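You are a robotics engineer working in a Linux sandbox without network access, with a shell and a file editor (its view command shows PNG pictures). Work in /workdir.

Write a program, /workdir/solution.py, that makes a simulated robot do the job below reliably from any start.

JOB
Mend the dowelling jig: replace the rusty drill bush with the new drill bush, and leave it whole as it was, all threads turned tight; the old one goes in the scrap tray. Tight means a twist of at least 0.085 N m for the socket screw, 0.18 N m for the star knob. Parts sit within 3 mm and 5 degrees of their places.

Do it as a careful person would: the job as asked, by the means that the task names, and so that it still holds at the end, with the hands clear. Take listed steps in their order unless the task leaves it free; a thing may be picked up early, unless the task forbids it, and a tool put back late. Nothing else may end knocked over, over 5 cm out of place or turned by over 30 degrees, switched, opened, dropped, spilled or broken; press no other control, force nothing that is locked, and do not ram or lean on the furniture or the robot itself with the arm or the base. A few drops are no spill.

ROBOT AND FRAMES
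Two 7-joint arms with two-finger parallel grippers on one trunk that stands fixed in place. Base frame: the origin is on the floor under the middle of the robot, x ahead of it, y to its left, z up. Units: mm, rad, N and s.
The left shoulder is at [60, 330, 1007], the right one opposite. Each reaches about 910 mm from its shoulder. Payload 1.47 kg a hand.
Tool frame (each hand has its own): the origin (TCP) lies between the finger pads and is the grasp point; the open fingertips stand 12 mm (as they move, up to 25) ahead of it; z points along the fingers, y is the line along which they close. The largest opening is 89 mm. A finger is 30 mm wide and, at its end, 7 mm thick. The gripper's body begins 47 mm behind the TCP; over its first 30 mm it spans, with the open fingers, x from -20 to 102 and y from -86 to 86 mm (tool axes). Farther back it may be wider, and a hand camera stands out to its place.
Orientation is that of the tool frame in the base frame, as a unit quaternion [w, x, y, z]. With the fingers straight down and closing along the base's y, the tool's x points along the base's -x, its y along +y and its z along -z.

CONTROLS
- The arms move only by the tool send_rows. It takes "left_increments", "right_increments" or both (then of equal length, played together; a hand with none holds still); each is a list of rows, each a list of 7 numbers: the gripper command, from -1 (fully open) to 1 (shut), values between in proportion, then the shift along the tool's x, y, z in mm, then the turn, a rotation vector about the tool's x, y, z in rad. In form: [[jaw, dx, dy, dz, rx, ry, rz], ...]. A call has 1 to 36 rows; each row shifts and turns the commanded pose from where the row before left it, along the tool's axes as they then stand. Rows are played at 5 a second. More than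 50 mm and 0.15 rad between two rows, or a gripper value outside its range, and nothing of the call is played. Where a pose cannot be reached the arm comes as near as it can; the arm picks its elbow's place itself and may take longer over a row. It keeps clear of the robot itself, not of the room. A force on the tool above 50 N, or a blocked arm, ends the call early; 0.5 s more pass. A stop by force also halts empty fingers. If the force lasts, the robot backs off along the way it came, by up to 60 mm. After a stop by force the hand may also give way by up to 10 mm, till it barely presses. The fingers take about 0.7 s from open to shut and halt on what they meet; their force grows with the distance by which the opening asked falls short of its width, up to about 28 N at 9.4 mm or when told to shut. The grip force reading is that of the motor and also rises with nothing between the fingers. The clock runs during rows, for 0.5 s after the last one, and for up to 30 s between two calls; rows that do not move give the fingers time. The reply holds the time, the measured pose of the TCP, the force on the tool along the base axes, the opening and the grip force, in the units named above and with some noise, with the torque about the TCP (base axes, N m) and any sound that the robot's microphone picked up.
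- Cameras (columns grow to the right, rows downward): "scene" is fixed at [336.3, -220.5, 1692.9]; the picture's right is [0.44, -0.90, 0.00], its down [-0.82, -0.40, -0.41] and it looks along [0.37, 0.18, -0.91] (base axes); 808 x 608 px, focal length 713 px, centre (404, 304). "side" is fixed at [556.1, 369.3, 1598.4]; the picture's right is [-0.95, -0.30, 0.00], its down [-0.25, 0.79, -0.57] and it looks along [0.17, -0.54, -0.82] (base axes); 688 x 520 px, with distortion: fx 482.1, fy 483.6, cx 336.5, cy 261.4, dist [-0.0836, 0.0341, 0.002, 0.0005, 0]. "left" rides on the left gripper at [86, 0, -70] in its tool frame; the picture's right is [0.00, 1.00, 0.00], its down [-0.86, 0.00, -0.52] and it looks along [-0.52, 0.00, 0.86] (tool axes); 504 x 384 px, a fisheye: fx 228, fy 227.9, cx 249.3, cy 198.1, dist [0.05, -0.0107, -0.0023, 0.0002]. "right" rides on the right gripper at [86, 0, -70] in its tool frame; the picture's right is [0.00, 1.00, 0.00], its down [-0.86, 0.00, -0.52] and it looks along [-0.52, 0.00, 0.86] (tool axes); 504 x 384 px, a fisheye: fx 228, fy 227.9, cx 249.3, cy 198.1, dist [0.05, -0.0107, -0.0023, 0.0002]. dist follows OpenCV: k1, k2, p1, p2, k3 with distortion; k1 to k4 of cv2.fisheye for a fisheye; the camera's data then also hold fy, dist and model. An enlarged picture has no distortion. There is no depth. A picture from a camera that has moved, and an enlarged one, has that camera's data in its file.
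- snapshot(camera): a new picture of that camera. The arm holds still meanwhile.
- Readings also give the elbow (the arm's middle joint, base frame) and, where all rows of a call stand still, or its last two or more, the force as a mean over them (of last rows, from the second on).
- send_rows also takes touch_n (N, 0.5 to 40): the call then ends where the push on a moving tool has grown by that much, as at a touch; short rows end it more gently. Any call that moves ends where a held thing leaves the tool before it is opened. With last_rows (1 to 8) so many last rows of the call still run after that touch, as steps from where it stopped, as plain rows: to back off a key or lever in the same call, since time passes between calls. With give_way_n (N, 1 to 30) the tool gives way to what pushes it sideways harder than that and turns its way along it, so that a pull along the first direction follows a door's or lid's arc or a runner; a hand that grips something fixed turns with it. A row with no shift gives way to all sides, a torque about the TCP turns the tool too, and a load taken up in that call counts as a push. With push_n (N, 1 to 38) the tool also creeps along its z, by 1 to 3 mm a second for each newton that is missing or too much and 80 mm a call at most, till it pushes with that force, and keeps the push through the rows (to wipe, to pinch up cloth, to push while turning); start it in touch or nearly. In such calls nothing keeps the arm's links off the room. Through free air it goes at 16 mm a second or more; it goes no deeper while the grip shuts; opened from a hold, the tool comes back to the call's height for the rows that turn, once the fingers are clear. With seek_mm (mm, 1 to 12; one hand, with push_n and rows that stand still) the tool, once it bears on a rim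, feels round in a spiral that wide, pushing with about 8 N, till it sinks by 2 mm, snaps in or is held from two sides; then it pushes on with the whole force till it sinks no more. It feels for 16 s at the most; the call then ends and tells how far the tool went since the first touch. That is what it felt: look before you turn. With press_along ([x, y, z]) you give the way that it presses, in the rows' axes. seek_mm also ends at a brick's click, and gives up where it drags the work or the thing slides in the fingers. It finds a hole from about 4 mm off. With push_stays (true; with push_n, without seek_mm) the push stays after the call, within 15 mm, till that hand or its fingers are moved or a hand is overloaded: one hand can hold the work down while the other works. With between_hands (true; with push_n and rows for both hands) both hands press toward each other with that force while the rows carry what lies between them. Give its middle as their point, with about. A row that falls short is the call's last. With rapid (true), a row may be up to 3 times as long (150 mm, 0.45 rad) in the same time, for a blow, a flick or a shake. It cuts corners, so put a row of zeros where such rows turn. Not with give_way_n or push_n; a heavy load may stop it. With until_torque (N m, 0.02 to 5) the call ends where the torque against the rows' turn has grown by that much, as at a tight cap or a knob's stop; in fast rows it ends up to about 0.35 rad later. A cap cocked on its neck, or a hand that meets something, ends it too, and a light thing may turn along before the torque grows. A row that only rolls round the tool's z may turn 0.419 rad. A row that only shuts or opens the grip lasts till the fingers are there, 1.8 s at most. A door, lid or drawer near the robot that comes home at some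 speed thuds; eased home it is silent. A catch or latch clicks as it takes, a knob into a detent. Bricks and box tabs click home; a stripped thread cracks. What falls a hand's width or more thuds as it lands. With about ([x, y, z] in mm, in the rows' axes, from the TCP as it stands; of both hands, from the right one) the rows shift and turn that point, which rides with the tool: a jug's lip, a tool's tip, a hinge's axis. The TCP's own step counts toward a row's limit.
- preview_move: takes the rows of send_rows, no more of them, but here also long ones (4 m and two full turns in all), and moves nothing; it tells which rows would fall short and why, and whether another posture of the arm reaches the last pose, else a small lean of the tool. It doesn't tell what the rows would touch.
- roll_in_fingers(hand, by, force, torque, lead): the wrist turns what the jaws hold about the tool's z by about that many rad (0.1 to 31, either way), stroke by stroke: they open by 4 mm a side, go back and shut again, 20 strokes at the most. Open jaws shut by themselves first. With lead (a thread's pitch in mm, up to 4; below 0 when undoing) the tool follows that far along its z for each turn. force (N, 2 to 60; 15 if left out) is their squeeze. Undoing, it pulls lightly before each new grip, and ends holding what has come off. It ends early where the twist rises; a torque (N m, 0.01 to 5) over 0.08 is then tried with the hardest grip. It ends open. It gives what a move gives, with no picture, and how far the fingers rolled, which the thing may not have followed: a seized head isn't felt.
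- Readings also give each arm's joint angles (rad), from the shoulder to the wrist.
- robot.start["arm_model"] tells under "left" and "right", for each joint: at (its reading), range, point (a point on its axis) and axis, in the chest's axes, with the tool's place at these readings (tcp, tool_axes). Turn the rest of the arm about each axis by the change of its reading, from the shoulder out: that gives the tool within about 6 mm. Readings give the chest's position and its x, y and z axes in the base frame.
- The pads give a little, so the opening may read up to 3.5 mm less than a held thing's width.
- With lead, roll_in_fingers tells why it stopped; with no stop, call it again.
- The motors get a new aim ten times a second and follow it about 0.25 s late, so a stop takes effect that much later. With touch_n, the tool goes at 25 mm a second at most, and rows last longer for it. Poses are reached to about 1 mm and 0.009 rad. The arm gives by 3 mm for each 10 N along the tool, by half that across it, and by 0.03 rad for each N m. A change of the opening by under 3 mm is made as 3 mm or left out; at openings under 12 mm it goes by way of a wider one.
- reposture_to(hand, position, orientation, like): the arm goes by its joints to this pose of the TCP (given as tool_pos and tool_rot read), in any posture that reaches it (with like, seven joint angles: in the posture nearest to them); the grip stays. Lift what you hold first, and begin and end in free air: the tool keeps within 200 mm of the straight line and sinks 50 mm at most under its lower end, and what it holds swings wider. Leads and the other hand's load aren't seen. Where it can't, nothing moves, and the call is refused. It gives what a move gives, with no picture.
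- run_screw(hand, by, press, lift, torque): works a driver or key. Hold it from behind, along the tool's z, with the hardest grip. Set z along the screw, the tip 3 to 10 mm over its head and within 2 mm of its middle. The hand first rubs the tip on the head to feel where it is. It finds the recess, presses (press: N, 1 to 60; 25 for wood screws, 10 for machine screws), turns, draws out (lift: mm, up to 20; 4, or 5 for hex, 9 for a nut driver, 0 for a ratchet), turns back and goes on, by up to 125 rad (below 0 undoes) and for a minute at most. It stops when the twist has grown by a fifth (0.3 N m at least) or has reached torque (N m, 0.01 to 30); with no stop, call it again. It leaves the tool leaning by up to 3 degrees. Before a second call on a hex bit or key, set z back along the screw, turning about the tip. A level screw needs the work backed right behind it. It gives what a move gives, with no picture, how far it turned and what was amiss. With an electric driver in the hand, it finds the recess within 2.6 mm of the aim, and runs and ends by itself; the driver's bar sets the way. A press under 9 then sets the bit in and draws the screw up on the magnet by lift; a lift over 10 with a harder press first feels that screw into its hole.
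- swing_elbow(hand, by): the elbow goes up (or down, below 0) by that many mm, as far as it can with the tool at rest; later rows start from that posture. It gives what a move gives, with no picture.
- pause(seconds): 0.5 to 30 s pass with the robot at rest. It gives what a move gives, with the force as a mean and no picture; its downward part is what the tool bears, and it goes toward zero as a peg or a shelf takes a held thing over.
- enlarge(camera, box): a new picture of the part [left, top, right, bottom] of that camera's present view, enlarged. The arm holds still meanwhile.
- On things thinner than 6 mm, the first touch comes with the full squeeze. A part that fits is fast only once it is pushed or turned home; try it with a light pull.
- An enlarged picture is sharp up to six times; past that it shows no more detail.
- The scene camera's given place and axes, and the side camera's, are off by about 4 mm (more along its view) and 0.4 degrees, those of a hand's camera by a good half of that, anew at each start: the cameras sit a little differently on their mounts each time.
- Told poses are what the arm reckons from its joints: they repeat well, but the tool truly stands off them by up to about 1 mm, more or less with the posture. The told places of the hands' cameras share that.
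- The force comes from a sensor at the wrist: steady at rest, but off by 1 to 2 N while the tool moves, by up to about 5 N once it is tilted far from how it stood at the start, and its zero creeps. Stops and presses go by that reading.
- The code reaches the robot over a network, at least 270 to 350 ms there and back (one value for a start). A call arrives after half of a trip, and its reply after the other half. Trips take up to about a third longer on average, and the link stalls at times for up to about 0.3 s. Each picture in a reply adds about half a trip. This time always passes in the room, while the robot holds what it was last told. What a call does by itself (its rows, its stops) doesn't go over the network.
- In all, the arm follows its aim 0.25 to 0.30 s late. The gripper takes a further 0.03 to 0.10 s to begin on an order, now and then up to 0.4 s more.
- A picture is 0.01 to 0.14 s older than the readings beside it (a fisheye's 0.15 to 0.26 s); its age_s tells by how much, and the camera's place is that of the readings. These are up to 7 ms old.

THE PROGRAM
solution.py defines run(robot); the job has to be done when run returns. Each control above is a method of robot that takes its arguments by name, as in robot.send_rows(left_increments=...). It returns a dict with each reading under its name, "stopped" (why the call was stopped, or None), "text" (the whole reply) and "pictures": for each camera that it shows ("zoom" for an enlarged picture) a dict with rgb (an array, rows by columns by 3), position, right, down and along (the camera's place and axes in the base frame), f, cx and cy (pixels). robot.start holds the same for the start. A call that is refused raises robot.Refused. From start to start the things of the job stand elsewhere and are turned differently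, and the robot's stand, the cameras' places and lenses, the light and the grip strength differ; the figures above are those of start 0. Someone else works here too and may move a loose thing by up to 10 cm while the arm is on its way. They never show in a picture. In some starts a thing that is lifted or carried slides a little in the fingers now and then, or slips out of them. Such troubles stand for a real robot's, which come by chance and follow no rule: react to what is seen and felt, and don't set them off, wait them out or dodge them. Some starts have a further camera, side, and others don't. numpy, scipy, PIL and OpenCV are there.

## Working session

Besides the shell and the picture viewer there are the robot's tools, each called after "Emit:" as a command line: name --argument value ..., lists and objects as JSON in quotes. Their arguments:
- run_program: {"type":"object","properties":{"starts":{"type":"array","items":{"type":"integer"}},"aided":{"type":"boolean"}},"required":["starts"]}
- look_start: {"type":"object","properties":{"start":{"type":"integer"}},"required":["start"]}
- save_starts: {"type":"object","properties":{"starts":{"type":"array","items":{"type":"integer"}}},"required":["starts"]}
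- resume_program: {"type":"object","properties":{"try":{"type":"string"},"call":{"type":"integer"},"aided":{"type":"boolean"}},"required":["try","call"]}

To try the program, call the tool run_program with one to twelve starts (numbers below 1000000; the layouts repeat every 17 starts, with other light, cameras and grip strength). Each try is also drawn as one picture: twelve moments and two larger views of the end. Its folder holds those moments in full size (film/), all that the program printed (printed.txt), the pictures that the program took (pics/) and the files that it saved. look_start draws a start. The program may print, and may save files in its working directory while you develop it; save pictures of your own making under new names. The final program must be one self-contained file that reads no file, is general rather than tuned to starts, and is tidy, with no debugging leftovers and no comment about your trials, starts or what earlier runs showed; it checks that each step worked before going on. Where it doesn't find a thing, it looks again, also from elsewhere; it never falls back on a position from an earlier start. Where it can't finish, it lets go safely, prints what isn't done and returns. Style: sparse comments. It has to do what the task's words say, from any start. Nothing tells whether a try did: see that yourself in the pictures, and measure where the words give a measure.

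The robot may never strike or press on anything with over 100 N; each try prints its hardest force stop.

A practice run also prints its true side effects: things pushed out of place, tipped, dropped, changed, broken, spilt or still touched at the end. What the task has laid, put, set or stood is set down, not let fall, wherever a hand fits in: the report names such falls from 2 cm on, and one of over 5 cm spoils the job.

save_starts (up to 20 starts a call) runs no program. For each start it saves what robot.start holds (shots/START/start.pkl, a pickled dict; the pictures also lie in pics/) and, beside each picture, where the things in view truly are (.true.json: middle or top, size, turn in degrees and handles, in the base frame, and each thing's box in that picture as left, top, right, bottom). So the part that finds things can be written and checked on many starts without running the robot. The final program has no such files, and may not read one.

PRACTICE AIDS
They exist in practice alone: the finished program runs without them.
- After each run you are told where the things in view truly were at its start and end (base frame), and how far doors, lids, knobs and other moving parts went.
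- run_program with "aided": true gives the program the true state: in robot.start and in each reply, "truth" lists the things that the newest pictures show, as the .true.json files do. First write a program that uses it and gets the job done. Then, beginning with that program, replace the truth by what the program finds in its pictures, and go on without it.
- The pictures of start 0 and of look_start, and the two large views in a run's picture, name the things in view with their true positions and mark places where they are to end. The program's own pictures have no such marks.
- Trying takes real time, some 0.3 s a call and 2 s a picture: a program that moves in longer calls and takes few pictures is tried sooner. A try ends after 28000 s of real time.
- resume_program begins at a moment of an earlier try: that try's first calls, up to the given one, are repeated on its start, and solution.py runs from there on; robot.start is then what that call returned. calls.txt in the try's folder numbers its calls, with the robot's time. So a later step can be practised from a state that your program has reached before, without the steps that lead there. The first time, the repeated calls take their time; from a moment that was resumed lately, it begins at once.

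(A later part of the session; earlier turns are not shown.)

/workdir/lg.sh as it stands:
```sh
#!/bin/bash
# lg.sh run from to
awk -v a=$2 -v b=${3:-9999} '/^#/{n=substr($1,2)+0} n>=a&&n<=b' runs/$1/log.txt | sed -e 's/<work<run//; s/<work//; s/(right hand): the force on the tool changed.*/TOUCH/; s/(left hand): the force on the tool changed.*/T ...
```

```bash
cd /workdir && W=200 ./lg.sh 019_start5 262 | head -150 | grep -v "regrip<"
```

```text
#262 720s r insert<seat<install x9 {'touch_n': 8} p[ 706.3 -185. 823.2] tilt1.8 r 0.08 w14.0 F[-1.5 -0.3 0.6] Tz0.01 row 9 TOUCH
#263 721s r release<let_go<seat<install x1 p[ 706.3 -185.1 823.2] tilt1.8 r 0.08 w22.0 F[-0.5 0.1 0.6] Tz0.03 
#264 722s r move<withdraw<let_go<seat x1 p[ 706.8 -184.6 837.6] tilt1.8 r 0.08 w22.0 F[-0.4 -0.1 0.1] Tz0.01 
#265 725s r travel<go<check_seated<install x7 p[ 643.4 -193.7 888.9] tilt0.1 r 0.08 w88.9 F[-0.7 -0.1 0. ] Tz0.02 
#266 enlarge right [150, 0, 358, 208] measure<see<check_seated
 match[39] jig 0.95 moved 0.1 c[ 712.9 -184.6 782.5] yaw -88.3 tilt 0.0 | err [1.9 1.4 0.5] ty -88.0 tilt 0
#267 enlarge right [225, 77, 275, 128] refine<_refine<check_seated
 refine[40] new bush True 0.93 moved [ 0. -0.13 -1.17] c[ 702.9 -185.1 777.8] yaw -88.3 tilt 0.2 | err [ 0.9 0.9 -1.2] ty -120.0 tilt 0
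>>> fit the keeper plate
 plan keeper plate right w52 at [ 738. -319. 773.] slope 0 roll -0.01 -> [ 713. -185. 807.] slope 0 roll -1.38 0.0s
 plan keeper plate right w52 at [ 738. -319. 773.] slope 0 roll -0.01 -> [ 713. -185. 807.] slope 0 roll -1.38 0.0s
#268 729s r travel<go<approach<take x6 p[ 738.5 -318.4 869.8] tilt0.2 r -0.01 w64.1 F[-0.7 0.5 0.5] Tz0.01 
#269 enlarge right [170, 81, 333, 245] measure<see<approach
 match[41] keeper plate 0.83 moved 1.5 c[ 738.5 -317.8 758.5] yaw -178.7 tilt 0.0 | err [1.5 1.2 0.5] ty -179.0 tilt 0
#270 731s r move<approach<take<bring x4 p[ 739.1 -318.2 804.3] tilt0.3 r -0.00 w64.1 F[-0.5 0.1 0.2] Tz0.01 
#271 734s r feel<approach<take<bring x8 {'touch_n': 4.0} p[ 737.9 -318.5 772.6] tilt0.1 r -0.00 w63.7 F[-0.8 0.3 0.1] Tz0.01 
#272 736s r shut<take<bring<install x1 p[ 738. -318.4 772.8] tilt0.3 r 0.00 w51.8 F[-1.1 -0.1 0.4] Tz0.01 
#273 742s r travel<go<aim<insert x15 {'touch_n': 8} p[ 715.2 -255.5 855.3] tilt0.4 r -1.49 w51.8 F[-0.3 0.2 -1.8] Tz0.01 
#274 enlarge right [132, 0, 366, 233] measure<see<aim
 match[42] jig 0.91 moved 0.1 c[ 713. -184.6 782.5] yaw -88.3 tilt 0.0 | err [2. 1.4 0.5] ty -88.0 tilt 0
#275 enlarge right [136, 96, 364, 324] inspect<_inspect<aim
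 inspect[43] keeper plate 0.90 off [-0.32 1.44 24.34] moved [-0.77 1.45 0.54] turn [-0.4 0.1 0.2] c[ 716.6 -255.7 840.5] yaw -88.5 tilt 0.2 | err [ 1.6 0.3 -0.5] ty -88.0 tilt 0
#276 748s r travel<aim<insert<seat x3 {'touch_n': 8} p[ 711.1 -183.8 847.3] tilt0.3 r -1.39 w51.8 F[-0.4 0.1 -1.4] Tz0.02 
#277 750s r settle<aim<insert<seat x1 p[ 711.6 -185. 848.3] tilt0.3 r -1.39 w51.8 F[-0.4 0. -1.7] Tz0.02 
#278 751s r settle<aim<insert<seat x1 p[ 711.7 -184.8 847.3] tilt0.3 r -1.39 w51.8 F[-0.6 0.2 -1.9] Tz0.02 
#279 752s r feel<aim<insert<seat x2 {'touch_n': 4.0} p[ 711.7 -183.9 843. ] tilt0.3 r -1.37 w51.8 F[-1.1 0.3 -1.4] Tz0.02 
#280 753s r settle<aim<insert<seat x1 p[ 711.7 -183.9 843.3] tilt0.8 r -1.38 w51.8 F[-0.5 0.1 -1.7] Tz0.02 
#281 754s r settle<aim<insert<seat x1 p[ 712. -184.9 843.3] tilt0.3 r -1.39 w51.8 F[-0.9 0.1 -1.9] Tz0.01 
#282 755s r settle<aim<insert<seat x1 p[ 711.4 -183.7 843.1] tilt0.3 r -1.39 w51.8 F[-0.7 0.6 -1.9] Tz0.01 
#283 757s r settle<aim<insert<seat x1 p[ 712. -185.1 843.9] tilt0.3 r -1.39 w51.8 F[-0.9 0.2 -2.1] Tz0.01 
#284 761s r insert<seat<install x16 {'touch_n': 8} p[ 711.5 -184.7 806.8] tilt0.3 r -1.39 w51.8 F[-4.3 -0.2 4.2] Tz0.04 
#285 762s r release<let_go<seat<install x1 p[ 711.5 -184.7 806.9] tilt0.3 r -1.39 w63.7 F[-0.5 0.6 0.2] Tz0.02 
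#286 764s r move<withdraw<let_go<seat x3 p[ 711.4 -184.8 834.9] tilt0.3 r -1.39 w63.7 F[-0.6 0.6 0.1] Tz0.01 
#287 766s r travel<go<check_seated<install x6 p[ 715.4 -245.4 889.1] tilt0.2 r -1.39 w88.6 F[-0.6 0.3 0.2] Tz0.01 
#288 enlarge right [135, 0, 337, 202] measure<see<check_seated
 match[44] jig 0.95 moved 0.3 c[ 713.2 -184.3 782.5] yaw -88.2 tilt 0.0 | err [2.2 1.7 0.5] ty -88.0 tilt 0
#289 enlarge right [138, 0, 335, 197] refine<_refine<check_seated
 refine[45] keeper plate True 0.97 moved [ 0.07 -0.24 0.24] c[ 713.2 -184.6 792.7] yaw -88.2 tilt 0.3 | err [1.2 1.4 0.7] ty -88.0 tilt 0
>>> run the screws down
#290 770s r travel<go<check_seated<install x3 p[ 708.8 -186.2 889.9] tilt0.1 r -1.39 w88.6 F[-0.5 0.2 0.4] Tz0.01 
#291 enlarge right [169, 74, 344, 250] measure<see<check_seated
 match[46] jig 0.89 moved 0.5 c[ 713.1 -184.9 782.5] yaw -88.2 tilt 0.0 | err [2.1 1.1 0.5] ty -88.0 tilt 0
#292 enlarge right [217, 84, 267, 134] refine<_refine<check_seated
 refine[47] socket screw True 1.00 moved [-0.84 -4.25 -2.22] c[ 700.8 -130.5 788.6] yaw -88.1 tilt 9.0 | err [ 1.8 -1.5 -2.4] ty 111.0 tilt 0
#293 775s r travel<go<check_seated<install x12 p[ 644.4 -146.5 888.7] tilt0.2 r 0.01 w88.6 F[-0.3 0.2 -0.1] Tz0.0 
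#294 enlarge right [212, 6, 417, 210] measure<see<check_seated
 match[48] jig 0.89 moved 0.5 c[ 712.7 -184.5 782.5] yaw -88.3 tilt 0.0 | err [1.7 1.5 0.5] ty -88.0 tilt 0
#295 enlarge right [223, 81, 273, 132] refine<_refine<check_seated
 refine[49] socket screw True 1.00 moved [-4.66 -1.68 -2.83] c[ 698.3 -128.9 788. ] yaw -88.1 tilt 8.8 | err [-0.7 0.1 -3. ] ty 111.0 tilt 0
#296 781s r travel<go<check_seated<install x16 p[705.9 -87.6 888.3] tilt0.3 r 2.00 w88.6 F[-0.3 0.2 0. ] Tz0.02 
#297 enlarge right [123, 0, 332, 209] measure<see<check_seated
 match[50] jig 0.95 moved 0.2 c[ 712.9 -184.4 782.5] yaw -88.2 tilt 0.0 | err [1.9 1.6 0.5] ty -88.0 tilt 0
#298 enlarge right [227, 108, 277, 159] refine<_refine<check_seated
 refine[51] socket screw True 0.95 moved [-0.34 0.39 -2.3 ] c[ 700.8 -127.1 788.7] yaw -88.1 tilt 1.2 | err [ 1.8 1.9 -2.3] ty 111.0 tilt 0
 plan socket screw right w10 at [ 701. -121. 824.] slope 0 roll -1.29 -> [ 701. -121. 824.] slope 0 roll -1.29 0.1s
#299 789s r travel<go<approach<thread x25 p[ 700.6 -121.2 867.8] tilt0.3 r -1.29 w59.8 F[-0.6 0.2 -0.1] Tz0.01 
#300 enlarge right [185, 151, 341, 307] measure<see<approach
 match[52] jig 0.88 moved 0.3 c[ 712.8 -184.7 782.5] yaw -88.1 tilt 0.0 | err [1.8 1.3 0.5] ty -88.0 tilt 0
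#301 enlarge right [224, 176, 275, 226] refine<_refine<approach
 refine[53] socket screw True 0.97 moved [-0.14 -0.29 0. ] c[ 700.8 -128.4 791. ] yaw -88.1 tilt 0.0 | err [1.8 0.6 0. ] ty 111.0 tilt 0
#302 792s r move<approach<thread<start_screws x2 p[ 700.6 -122.2 833.9] tilt0.1 r -1.28 w14.8 F[-0.2 0.1 0.2] Tz0.0 
#303 793s r feel<approach<thread<start_screws x3 {'touch_n': 4.0} p[ 700.8 -121.5 824.1] tilt0.1 r -1.29 w14.8 F[-0.4 0.2 0.2] Tz0.01 
#306 802s r stroke<run_down<start_screws x14 {'until_torque': 0.04} p[ 705.7 -129.6 824.3] tilt0.6 r 0.70 w9.7 F[-3. 1.4 -0.2] Tz0.02 
#310 812s r stroke<run_down<start_screws x13 {'until_torque': 0.04} p[ 707.1 -130.4 824.1] tilt0.5 r 0.70 w8.3 F[-2.3 2. 0.6] Tz0.01 
#314 824s r stroke<run_down<start_screws x13 {'until_torque': 0.04} p[ 706.7 -130.9 823.2] tilt0.2 r 0.70 w8.6 F[-0.8 0.1 0.5] Tz0.01 
#317 833s r stroke<run_down<start_screws x13 {'until_torque': 0.04} p[ 707. -130.5 822.7] tilt0.5 r 0.70 w9.7 F[-1.4 -1.1 0.3] Tz0.02 
#321 843s r stroke<run_down<start_screws x13 {'until_torque': 0.04} p[ 707.1 -130.7 821.8] tilt0.2 r 0.70 w9.7 F[-1.2 -0.4 0.5] Tz0.02 
#325 854s r stroke<run_down<start_screws x13 {'until_torque': 0.04} p[ 707.2 -131.3 821.7] tilt0.4 r 0.70 w8.3 F[1.1 0.8 0.3] Tz-0.01 
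#329 865s r stroke<run_down<start_screws x13 {'until_torque': 0.04} p[ 706.5 -130.8 820.8] tilt0.4 r 0.70 w9.7 F[-1. -0.4 -0.2] Tz0.01 
#333 876s r stroke<run_down<start_screws x13 {'until_torque': 0.04} p[ 706.5 -130.9 819.8] tilt0.0 r 0.70 w9.7 F[-0.8 -1.1 -0.1] Tz0.02 
#337 887s r stroke<run_down<start_screws x13 {'until_torque': 0.04} p[ 706.1 -130.3 819.8] tilt0.6 r 0.70 w8.3 F[-3. 0.8 0. ] Tz0.01 
#341 897s r stroke<run_down<start_screws x13 {'until_torque': 0.04} p[ 707.4 -131.1 820.3] tilt0.5 r 0.70 w8.6 F[-1.3 -1. 0.3] Tz0.03 
#345 909s r stroke<run_down<start_screws x13 {'until_torque': 0.04} p[ 707.4 -131.1 819.6] tilt0.4 r 0.70 w8.6 F[-0.8 -1.8 0.2] Tz0.02 
#349 918s r stroke<run_down<start_screws x13 {'until_torque': 0.04} p[ 697. -123.5 822.6] tilt0.1 r -1.83 w0.0 F[-0.1 0.8 1.5] Tz0.02 row 4 (right hand): the held thing left the tool; the commanded po
>>> the fingers slid off the socket screw
#350 919s r release<recover<make_safe x1 p[ 696.9 -123.6 823.1] tilt0.1 r -1.83 w5.8 F[-0.3 0.5 0.7] Tz0.02 
#351 921s r move<recover<make_safe x5 p[ 696.6 -123.4 862.9] tilt0.1 r -1.82 w5.0 F[-0.4 0.1 0.1] Tz0.02 
#352 923s r travel<go<check_seated<install x5 p[ 732.5 -178.8 888.4] tilt0.1 r -1.82 w88.9 F[-0.3 0.1 0.3] Tz0.01 
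#353 enlarge right [141, 62, 330, 251] measure<see<check_seated
 match[54] jig 0.76 moved 1.2 c[ 712.8 -183.6 782.5] yaw -88.9 tilt 0.0 | err [1.8 1.4 0.5] ty -89.0 tilt 0
#354 enlarge right [219, 81, 269, 132] refine<_refine<check_seated
 refine[55] socket screw True 0.80 moved [ 1.63 -3.61 -6.45] c[ 702.6 -128.8 784.4] yaw -89.0 tilt 8.6 | err [ 2.6 -0.8 -0.6] ty 108.0 tilt 0
#355 929s r travel<go<check_seated<install x15 p[ 644.7 -145.7 888.3] tilt0.3 r 0.00 w88.9 F[-1. -0.3 -0.1] Tz0.03 
#356 enlarge right [211, 7, 415, 211] measure<see<check_seated
 match[56] jig 0.83 moved 0.3 c[ 712.6 -183.4 782.5] yaw -89.0 tilt 0.0 | err [1.6 1.6 0.5] ty -89.0 tilt 0
#357 enlarge right [223, 82, 273, 132] refine<_refine<check_seated
 refine[57] socket screw True 0.80 moved [-3.52 -1.78 -7.01] c[ 699.8 -127.9 783.8] yaw -88.8 tilt 8.8 | err [-0.2 0.1 -1.2] ty 108.0 tilt 0
#358 935s r travel<go<check_seated<install x16 p[705.9 -86.6 888.7] tilt0.2 r 2.00 w88.9 F[-0.6 -0.1 -0.2] Tz0.01 
#359 enlarge right [123, 0, 332, 209] measure<see<check_seated
 match[58] jig 0.89 moved 0.4 c[ 712.7 -183.8 782.5] yaw -88.7 tilt 0.0 | err [1.7 1.2 0.5] ty -89.0 tilt 0
#360 enlarge right [227, 107, 277, 157] refine<_refine<check_seated
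 refine[59] socket screw True 0.80 moved [ 0.18 5.97 -7.21] c[ 701.6 -123.9 783.5] yaw -88.9 tilt 11.3 | err [ 1.6 4.1 -1.5] ty 108.0 tilt 0
>>> the socket screw is not in its place
#361 942s r travel<park<leave<search x23 p[ 579.7 -540.3 980.8] tilt0.1 r 0.00 w88.9 F[-0.5 0. 0.4] Tz0.02 
#362 enlarge scene [0, 0, 770, 608] locate_board<follow_board<search
#363 enlarge scene [254, 265, 491, 502] search<find<find
 scan[61] socket screw 0.70 c[652.9 -83. 753.9] yaw -179.3 tilt 81.4 | err [-47.1 45. -31.1] ty 108.0 tilt 0 9.9s
 scan[61] socket screw 0.64 c[ 640.9 -234.9 769.9] yaw 93.0 tilt 81.4 | err [-61.1 7.1 -21.1] ty -142.0 tilt 0 9.9s
 scan[61] socket screw 0.62 c[556.8 -5.3 744.9] yaw 0.0 tilt 81.4 | err [-143.2 122.7 -40.1] ty 108.0 tilt 0 9.9s
#364 962s r travel<go<confirm<search x18 p[651.7 -80.9 897.4] tilt0.3 r 0.00 w88.9 F[-0.2 -0.6 0. ] Tz0.03 
#365 enlarge right [220, 124, 283, 187] confirm<search<find
 match[62] socket screw 0.61 moved 6.0 c[644.4 -85.3 753.9] yaw -166.7 tilt 81.4 | err [-55.6 42.7 -31.1] ty 108.0 tilt 0
 match[62] socket screw 0.48 moved 12.8 c[640.9 -77.2 762. ] yaw -179.4 tilt 0.0 | err [-59.1 50.8 -23. ] ty 108.0 tilt 0
 match[62] socket screw 0.59 moved 6.5 c[644.4 -85.6 753.9] yaw -165.6 tilt 81.4 | err [-55.6 42.4 -31.1] ty 108.0 tilt 0
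 match[62] socket screw 0.49 moved 9.4 c[647.6 -81.7 753.9] yaw -152.8 tilt 81.4 | err [-52.4 46.3 -31.1] ty 108.0 tilt 0
 match[62] socket screw 0.38 moved 10.9 c[644.4 -77.5 753.9] yaw -79.1 tilt 81.4 | err [-55.6 50.5 -31.1] ty 108.0 tilt 0
 match[62] socket screw 0.48 moved 15.2 c[645.6 -92.8 753.9] yaw -22.1 tilt 81.4 | err [-54.4 35.2 -31.1] ty 108.0 tilt 0
 match[62] socket screw 0.45 moved 12.5 c[646.1 -93.1 753.9] yaw -15.7 tilt 81.4 | err [-53.9 34.9 -31.1] ty 108.0 tilt 0
 match[62] socket screw 0.61 moved 6.0 c[644.6 -85.4 753.9] yaw 32.9 tilt 81.4 | err [-55.4 42.6 -31.1] ty 108.0 tilt 0
 match[62] socket screw 0.62 moved 10.2 c[643.1 -80.9 753.9] yaw 72.7 tilt 81.4 | err [-56.9 47.1 -31.1] ty 108.0 tilt 0
 match[62] socket screw 0.58 moved 10.0 c[644.2 -88.9 753.9] yaw 152.2 tilt 81.4 | err [-55.8 39.1 -31.1] ty 108.0 tilt 0
 plan socket screw NONE 0.3s
 plan socket screw NONE 0.6s
 plan socket screw NONE 0.5s
 plan socket screw NONE 0.8s
 plan socket screw NONE 0.8s
```

```bash
cd /workdir && W=190 ./lg.sh 019_start5 228 262 | grep -v "settle<"; for r in 2 8; do echo; grep -A42 ">>> fit the new bush" runs/019_start$r/log.txt | grep "inspect\[\|insert<\|plan\|shut<" | grep -v "settle<\|enlarge\|travel<" | cut -c1-200; done
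```

```text
#228 657s r travel<go<scrap x19 {'touch_n': 8} p[ 835.5 -447.7 827.7] tilt20.5 r 0.12 w13.7 F[-0.8 -1.4 -0.2] Tz0.07 
#229 enlarge right [147, 116, 342, 311] measure<see<scrap
 match[33] scrap tray 0.60 moved 1.8 c[ 842. -449.8 760. ] yaw -0.6 tilt 0.0 | err [ 2. 0.2 -0. ] ty -90.0 tilt 0
#230 enlarge right [123, 89, 362, 328] measure<see<scrap
 match[34] scrap tray 0.70 moved 2.2 c[ 842.2 -450.4 760. ] yaw -0.4 tilt 0.0 | err [ 2.2 -0.4 -0. ] ty -90.0 tilt 0
#231 661s r travel<go<put<scrap x1 {'touch_n': 8} p[ 836.8 -448.5 811.8] tilt20.4 r 0.13 w13.7 F[-0.5 -1.2 -0.2] Tz0.06 
#232 663s r feel<put<scrap x8 {'touch_n': 3} p[ 836.7 -448.7 803.6] tilt20.4 r 0.13 w13.7 F[-1. -1.4 0.7] Tz0.07 row 7 TOUCH
#233 664s r release<let_go<put<scrap x1 p[ 836.7 -448.7 803.5] tilt20.4 r 0.13 w20.9 F[-0.9 -1.4 0.2] Tz0.08 
#234 666s r move<withdraw<let_go<put x2 p[ 827.2 -446.5 828.9] tilt20.4 r 0.13 w20.9 F[-0.3 -1.1 0.3] Tz0.05 
#235 enlarge right [218, 182, 280, 244] measure<see<scrap
 match[35] rusty bush 0.93 moved 1.6 c[ 842.9 -448.6 773. ] yaw -167.3 tilt 0.0 | err [0.9 1.4 0. ] ty -164.0 tilt 0
>>> fit the new bush
 plan new bush right w14 at [688. -49. 807.] slope 0 roll -0.04 -> [ 703. -185. 817.] slope 0 roll 0.02 2.3s
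 plan new bush right w14 at [688. -49. 807.] slope 0 roll -0.04 -> [ 703. -185. 817.] slope 0 roll 0.02 2.3s
#236 676s r travel<go<approach<take x19 p[687.1 -50.4 870.2] tilt0.6 r -0.05 w59.8 F[-0.4 -0.1 0.1] Tz0.01 
#237 enlarge right [221, 147, 279, 205] measure<see<approach
 match[36] new bush 0.90 moved 1.4 c[688.9 -48.6 769. ] yaw -14.1 tilt 0.0 | err [0.9 0.4 0. ] ty -102.0 tilt 0
#238 678s r move<approach<take<bring x3 p[689.7 -48.2 819.2] tilt0.3 r -0.03 w21.6 F[-0.6 -0.1 0.2] Tz0.02 
#240 681s r feel<approach<take<bring x3 {'touch_n': 4.0} p[688.9 -48.5 806.9] tilt0.2 r -0.03 w21.6 F[-0.5 -0.1 0.3] Tz0.01 
#241 682s r shut<take<bring<install x1 p[689.4 -48.5 807.8] tilt0.3 r -0.03 w14.0 F[-0. 0. 1.3] Tz0.01 
#242 691s r travel<go<aim<insert x10 {'touch_n': 8} p[ 678.4 -189.4 851.5] tilt0.2 r 0.01 w14.0 F[-0.4 0.1 -0.3] Tz0.01 
#243 enlarge right [137, 23, 377, 263] measure<see<aim
 match[37] jig 0.90 moved 0.3 c[ 712.8 -184.6 782.5] yaw -88.3 tilt 0.0 | err [1.8 1.4 0.5] ty -88.0 tilt 0
#244 enlarge right [214, 188, 286, 260] inspect<_inspect<aim
 inspect[38] new bush 0.86 off [-2.34 -0.73 62.24] moved [-2.16 -0.62 3.44] turn [ 0.3 1.7 -3.1] c[ 675.2 -189.5 809.3] yaw -24.7 tilt 1.8 | err [-1.8 0.5 -3.7] ty -116.0 tilt 0
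#245 695s r travel<aim<insert<seat x2 {'touch_n': 8} p[ 707.9 -184.5 849.7] tilt1.8 r 0.08 w14.0 F[-0.6 0.2 -0.5] Tz0.03 
#247 698s r feel<aim<insert<seat x2 {'touch_n': 4.0} p[ 706.5 -185. 844.3] tilt2.0 r 0.08 w14.0 F[-1. 0.1 -0.7] Tz0.02 
#251 704s r insert<seat<install x11 {'touch_n': 8} p[ 707.9 -184.6 838. ] tilt1.8 r 0.08 w14.0 F[-0.2 0.4 0.6] Tz0.01 row 7 TOUCH
#252 705s r move<insert<seat<install x1 p[ 706.4 -183.9 839.3] tilt2.4 r 0.08 w14.0 F[-0.5 0.3 -0.9] Tz0.02 
#255 709s r insert<seat<install x9 {'touch_n': 8} p[ 707.5 -184.5 837.8] tilt1.9 r 0.08 w14.0 F[-0.5 -0.2 0.6] Tz0.01 row 5 TOUCH
#256 710s r move<insert<seat<install x1 p[ 706.5 -184.9 839.4] tilt2.0 r 0.08 w14.0 F[-0.7 -0.2 -0.5] Tz0.02 
#258 713s r insert<seat<install x9 {'touch_n': 8} p[ 709.3 -183.9 837.8] tilt1.9 r 0.08 w14.0 F[-0.2 0.4 0.3] Tz0.02 row 5 TOUCH
#259 714s r move<insert<seat<install x1 p[ 706.1 -184.9 839.6] tilt2.4 r 0.08 w14.0 F[-0.2 0.1 -0.7] Tz0.02 
#262 720s r insert<seat<install x9 {'touch_n': 8} p[ 706.3 -185. 823.2] tilt1.8 r 0.08 w14.0 F[-1.5 -0.3 0.6] Tz0.01 row 9 TOUCH

     plan new bush right w14 at [618. -48. 807.] slope 0 roll 0.04 -> [ 694. -214.  817.] slope 0 roll -0.37 2.4s
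     plan new bush right w14 at [618. -48. 807.] slope 0 roll 0.04 -> [ 694. -214.  817.] slope 0 roll -0.37 2.2s
#240 687s r shut<take<bring<install x1  p[619.8 -48.7 807. ] tilt0.2 r 0.04 w13.7 F[ 0.3  0.5 -0. ] Tz-0.02 
     inspect[38] new bush 0.85 off [ 0.45 -1.51 57.74] moved [ 0.48 -1.57 -0.26] turn [ 2.   0.3 -1.7] c[ 672.3 -225.2  814.7] yaw 22.9 tilt 1.9 | err [1.3 0.8 0.7] true yaw -80.0 tilt 2
#245 703s r feel<aim<insert<seat x4 {'touch_n': 4.0} p[ 693.2 -213.9  839.3] tilt2.1 r -0.32 w13.7 F[ 0.8  0.8 -0.5] Tz-0.03 
#248 708s r insert<seat<install<work x11 {'touch_n': 8} p[ 693.6 -213.8  817.1] tilt1.8 r -0.32 w13.7 F[-1.4  0.2  4.5] Tz-0.02 
     plan keeper plate right w52 at [ 659. -278.  773.] slope 0 roll 0.77 -> [ 700. -206.  807.] slope 0 roll 0.87 0.1s
     plan keeper plate right w52 at [ 659. -278.  773.] slope 0 roll 0.77 -> [ 700. -206.  807.] slope 0 roll 0.87 0.1s
#258 726s r shut<take<bring<install x1  p[ 660.4 -276.9  774.2] tilt0.2 r 0.77 w52.1 F[-0.   0.2  0.1] Tz-0.01 
     inspect[43] keeper plate 0.88 off [ 0.63 -1.33 25.13] moved [ 0.41 -1.33 -0.07] turn [ 0.2 -0.1  0.4] c[ 646.  -161.2  840.7] yaw -39.4 tilt 0.2 | err [1.  0.8 0.7] true yaw -39.0 tilt 0

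     plan new bush right w14 at [588.  67. 807.] slope 0 roll -0.01 -> [615. -36. 817.] slope 0 roll 0.78 2.3s
     plan new bush right w14 at [588.  67. 807.] slope 0 roll -0.01 -> [615. -36. 817.] slope 0 roll 0.78 2.2s
#229 653s r shut<take<bring<install x1  p[590.1  65.  806.6] tilt0.1 r 0.02 w13.9 F[-0.1 -0.2  0. ] Tz0.02 
     inspect[38] new bush 0.84 off [ 0.36 -1.23 57.49] moved [ 0.52 -1.3  -0.11] turn [ 3.3  0.2 -1.5] c[591.  -28.4 814.2] yaw -85.1 tilt 3.5 | err [ 1.  -1.4  0.2] true yaw 107.0 tilt 4
#235 666s r feel<aim<insert<seat x3 {'touch_n': 4.0} p[615.  -34.5 839.3] tilt3.3 r 0.82 w13.9 F[ 0.  -0.3 -0.4] Tz0.02 
#236 669s r insert<seat<install<work x11 {'touch_n': 8} p[615.  -34.4 816.4] tilt3.1 r 0.82 w13.9 F[-1.4 -0.8  2.5] Tz0.02 
     plan keeper plate right w52 at [ 699. -102.  773.] slope 0 roll -0.75 -> [624. -41. 807.] slope 0 roll -0.63 0.0s
     plan keeper plate right w52 at [ 699. -102.  773.] slope 0 roll -0.75 -> [624. -41. 807.] slope 0 roll -0.63 0.0s
#246 686s r shut<take<bring<install x1  p[ 699.2 -102.4  773.2] tilt0.3 r -0.76 w51.9 F[-0.2 -0.1  0.4] Tz0.1 
     inspect[43] keeper plate 0.89 off [-0.45  1.49 24.76] moved [-0.51  1.48  0.56] turn [-0.3  0.  -0. ] c[ 593.2 -103.9  840.2] yaw -116.9 tilt 0.3 | err [ 1.2 -0.9  0.2] true yaw -117.0 tilt 0
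```

```bash
cd /workdir && W=190 ./lg.sh 019_start2 24 62 | grep -v "settle<\|enlarge" | awk '!/match\[/ || !s[$1]++'; for r in 0 2 5 8; do grep -B1 -A3 "push_n" runs/019_start$r/log.txt | head -4 | cut -c1-170; done
```

```text
#24 121s l travel<go<confirm<search x17 p[800.9 156.3 899.8] tilt19.7 r 0.00 w88.8 F[ 0.6 -0.3 0. ] Tz0.04 
 match[13] new bush 0.84 moved 1.6 c[840.2 148.8 749.9] yaw 179.6 tilt 81.4 | err [0.2 0.8 0.9] ty 22.0 tilt 82
>>> feel the height of the jig
#26 128s l travel<park<go<level x17 p[580.1 539.7 980.1] tilt0.2 r -0.00 w88.8 F[ 0.5 -0.2 -0.2] Tz0.0 
#27 132s r travel<go<level x15 p[ 714.7 -191.1 897.6] tilt0.5 r 0.00 w88.8 F[0.3 0.3 0.1] Tz-0.01 
 match[14] jig 0.95 moved 0.4 c[ 704.6 -204.2 782.5] yaw -39.8 tilt 0.0 | err [0.6 0.8 0.5] ty -40.0 tilt 0
#29 135s r move<level x3 p[ 715.5 -190.9 864.8] tilt0.2 r -0.00 w13.7 F[ 0.5 0.5 -0.2] Tz-0.01 
#30 138s r feel<level x11 {'touch_n': 2.5} p[ 715.7 -190.5 856.1] tilt0.1 r -0.00 w13.7 F[0.2 0.3 0.6] Tz-0.01 row 8 TOUCH
#31 139s r move<level x1 p[ 715.2 -190.9 867.1] tilt0.1 r -0.00 w13.7 F[ 0.3 0.6 -0.6] Tz0.0 
>>> fetch the new bush
 plan new bush NONE 1.1s
 plan new bush NONE 0.7s
 plan new bush NONE 1.2s
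 plan new bush left w14 at [834. 173. 772.] slope 20 roll 1.42 -> [574. -55. 781.] slope 20 roll -0.65 1.0s
#32 149s r travel<park<go<approach x17 p[ 579.7 -540.4 979.8] tilt0.3 r -0.01 w13.7 F[ 0.1 0.5 -0.1] Tz-0.01 
#33 155s l travel<go<approach<take x21 p[833.5 173.9 868.2] tilt19.7 r 1.42 w59.9 F[0.1 0. 0. ] Tz0.01 
 match[15] new bush 0.82 moved 0.5 c[840.2 149.3 749.9] yaw 179.6 tilt 81.4 | err [0.2 1.3 0.9] ty 22.0 tilt 82
#35 158s l move<approach<take<fetch x5 p[828.6 173.5 786.9] tilt19.8 r 1.42 w22.1 F[ 0. -0.5 -0.2] Tz0.04 
#36 161s l feel<approach<take<fetch x4 {'touch_n': 4.0} p[833.2 173.2 772.2] tilt19.7 r 1.42 w22.1 F[ 0. -0.1 0. ] Tz0.03 
#37 162s l shut<take<fetch x1 p[833.3 173.2 772.3] tilt19.8 r 1.41 w13.7 F[ 0.1 -0.1 -0.1] Tz0.02 
#38 178s l travel<go<put<fetch x27 {'touch_n': 8} p[572.6 -53. 787.9] tilt19.9 r -0.66 w13.7 F[-0.1 -0.1 -0.5] Tz0.0 
#39 180s l feel<put<fetch x7 {'touch_n': 3} p[574.3 -54.7 781.1] tilt20.0 r -0.66 w13.7 F[ 0.2 -0.1 0.2] Tz0.0 row 6 TOUCH
#40 182s l release<let_go<put<fetch x1 p[574.2 -54.7 781.1] tilt20.0 r -0.66 w22.4 F[0. 0. 0.] Tz0.0 
#41 183s l move<withdraw<let_go<put x2 p[572.9 -63.3 803.3] tilt19.9 r -0.67 w22.4 F[ 0. -0.1 0. ] Tz-0.01 
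 plan new bush right w14 at [573. -48. 780.] slope 51 roll 0.96 -> [614. -32. 797.] slope 30 roll -1.20 7.3s
#42 198s l travel<park<go<approach x28 p[580.2 540.6 979.2] tilt0.3 r 0.00 w22.4 F[ 0.2 0.1 -0.5] Tz-0.01 
#43 204s r travel<go<approach<take x23 p[572. -47.5 869.4] tilt51.4 r 0.97 w60.5 F[-1.1 1.1 0.4] Tz-0.12 
 match[16] new bush 0.84 moved 2.1 c[600.1 -46.9 758.9] yaw -91.0 tilt 81.4 | err [0.1 1.1 0.9] ty 112.0 tilt 82
#45 206s r move<approach<take<fetch x4 p[562.1 -46.6 790.3] tilt51.4 r 0.99 w21.3 F[-1.2 0.9 0.6] Tz-0.07 
#46 209s r feel<approach<take<fetch x8 {'touch_n': 4.0} p[576.5 -46.4 777.9] tilt51.4 r 0.97 w21.3 F[-1.2 1.1 0.6] Tz-0.11 
#47 210s r shut<take<fetch x1 p[576.5 -46.2 778.3] tilt51.4 r 0.98 w14.0 F[-1.4 1.1 1. ] Tz-0.11 
#48 216s r travel<go<put<fetch x26 {'touch_n': 8} p[614.2 -33.3 803.3] tilt29.9 r -1.21 w14.0 F[-0.3 0.4 -0.1] Tz0.01 
#49 218s r feel<put<fetch x8 {'touch_n': 3} p[614.5 -32.9 795.7] tilt29.9 r -1.21 w14.0 F[-0.1 0.7 0.4] Tz0.0 row 6 TOUCH
#50 220s r release<let_go<put<fetch x1 p[614.5 -32.9 795.6] tilt29.9 r -1.21 w20.7 F[-0.2 0.7 0. ] Tz0.0 
#51 221s r move<withdraw<let_go<put x2 p[610.6 -19.9 818.8] tilt29.9 r -1.19 w20.7 F[-0.5 0.8 -0.1] Tz0.0 
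 plan new bush right w14 at [618. -48. 801.] slope 0 roll 0.04 -> [618. -48. 801.] slope 0 roll 0.04 0.1s
>>> take the knob off
 plan star knob right w28 at [ 716. -191. 842.] slope 0 roll 1.95 -> [ 716. -191. 842.] slope 0 roll 1.95 0.0s
#52 229s r travel<go<approach<thread x35 p[ 715.8 -191.7 886.9] tilt0.3 r 1.95 w59.9 F[0.3 0.5 0.3] Tz-0.02 
 match[17] jig 0.94 moved 0.7 c[ 705.1 -203.7 782.5] yaw -39.8 tilt 0.0 | err [1.1 1.3 0.5] ty -40.0 tilt 0
 refine[18] star knob True 0.96 moved [0.09 0.23 0. ] c[ 716.1 -190.4 820. ] yaw -39.8 tilt 0.0 | err [1.1 1.6 0. ] ty -40.0 tilt 0
#55 232s r move<approach<thread<undo x2 p[ 715.8 -190.5 859.7] tilt0.2 r 1.95 w38.9 F[0. 0.5 0.2] Tz-0.02 
#56 234s r feel<approach<thread<undo x5 {'touch_n': 4.0} p[ 716.2 -190.6 841.7] tilt0.2 r 1.95 w38.9 F[0.4 0.4 0. ] Tz0.0 
#57 236s r regrip<undo<remove_knob x4 p[ 716.2 -190.6 841.8] tilt0.1 r 1.95 w38.9 F[0.4 0.4 0.1] Tz-0.01 
#58 237s r shut<regrip<undo<remove_knob x1 p[ 715. -190.2 841.7] tilt0.5 r 1.96 w27.7 F[-2. 0.1 1.3] Tz0.0 
#59 240s r undo<remove_knob x9 {'push_n': 12} p[ 714.6 -189.9 841.8] tilt0.6 r 1.36 w27.7 F[-10.6 -1. 12.1] Tz-0.06 
#60 243s r stroke<undo<remove_knob x11 p[ 716.9 -191.6 842.6] tilt0.2 r -2.80 w27.7 F[-3.7 -3. 10.3] Tz-0.02 
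#61 248s r regrip<undo<remove_knob x17 p[ 716.3 -190.7 833.4] tilt0.1 r 2.43 w38.9 F[0.5 0.3 0.5] Tz-0.01 
#62 250s r regrip<undo<remove_knob x1 p[ 716.2 -190.8 839.9] tilt0.1 r 2.43 w38.9 F[ 0.1 0.1 -0.1] Tz-0.02 
#51 188s r shut<regrip<undo<remove_knob x1  p[648.7 -93.  841.9] tilt0.2 r 2.19 w27.6 F[ 2.3 -0.   0.1] Tz0.02 
#52 191s r undo<remove_knob<work<run x9 {'push_n': 12} p[648.5 -92.9 841.9] tilt0.2 r 1.59 w27.6 F[-2.7 -3.4 12.5] Tz-0.03 
#53 194s r stroke<undo<remove_knob<work x11  p[649.3 -93.1 842.5] tilt0.3 r -2.80 w27.6 F[-1.7 -3.8 11.8] Tz-0.01 
#54 199s r regrip<undo<remove_knob<work x17  p[647.7 -92.9 833.3] tilt0.3 r 2.43 w38.8 F[ 0.8 -0.6  0. ] Tz0.01 
#58 237s r shut<regrip<undo<remove_knob x1  p[ 715.  -190.2  841.7] tilt0.5 r 1.96 w27.7 F[-2.   0.1  1.3] Tz0.0 
#59 240s r undo<remove_knob<work<run x9 {'push_n': 12} p[ 714.6 -189.9  841.8] tilt0.6 r 1.36 w27.7 F[-10.6  -1.   12.1] Tz-0.06 
#60 243s r stroke<undo<remove_knob<work x11  p[ 716.9 -191.6  842.6] tilt0.2 r -2.80 w27.7 F[-3.7 -3.  10.3] Tz-0.02 
#61 248s r regrip<undo<remove_knob<work x17  p[ 716.3 -190.7  833.4] tilt0.1 r 2.43 w38.9 F[0.5 0.3 0.5] Tz-0.01 
#58 217s r shut<regrip<undo<remove_knob x1  p[ 725.1 -187.1  841.9] tilt0.5 r 1.82 w27.7 F[-3.1  0.   1.3] Tz-0.01 
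#59 220s r undo<remove_knob<work<run x9 {'push_n': 12} p[ 724.3 -186.8  841.9] tilt0.2 r 1.23 w27.7 F[-9.3 -2.2 11.7] Tz-0.05 
#60 223s r stroke<undo<remove_knob<work x11  p[ 728.  -188.6  842.5] tilt0.4 r -2.80 w27.7 F[ 0.2 -1.2  8.7] Tz-0.05 
#61 228s r regrip<undo<remove_knob<work x17  p[ 725.8 -187.5  833. ] tilt0.4 r 2.43 w38.9 F[-1.   0.4  0.2] Tz-0.01 
#58 215s r shut<regrip<undo<remove_knob x1  p[634.1 -44.8 842.4] tilt0.4 r 2.53 w27.5 F[-1.9  0.   0.4] Tz0.02 
#59 218s r undo<remove_knob<work<run x9 {'push_n': 12} p[634.6 -45.1 842.5] tilt0.2 r 1.93 w27.5 F[-8.9 -2.2 12.1] Tz-0.01 
#60 221s r stroke<undo<remove_knob<work x12  p[635.6 -45.7 842.4] tilt0.3 r -2.80 w27.5 F[-5.6 -3.4 10.6] Tz-0.01 
#61 226s r regrip<undo<remove_knob<work x17  p[635.6 -45.7 836.1] tilt0.2 r 2.43 w38.9 F[-0.   0.3 -0.3] Tz0.01 
```

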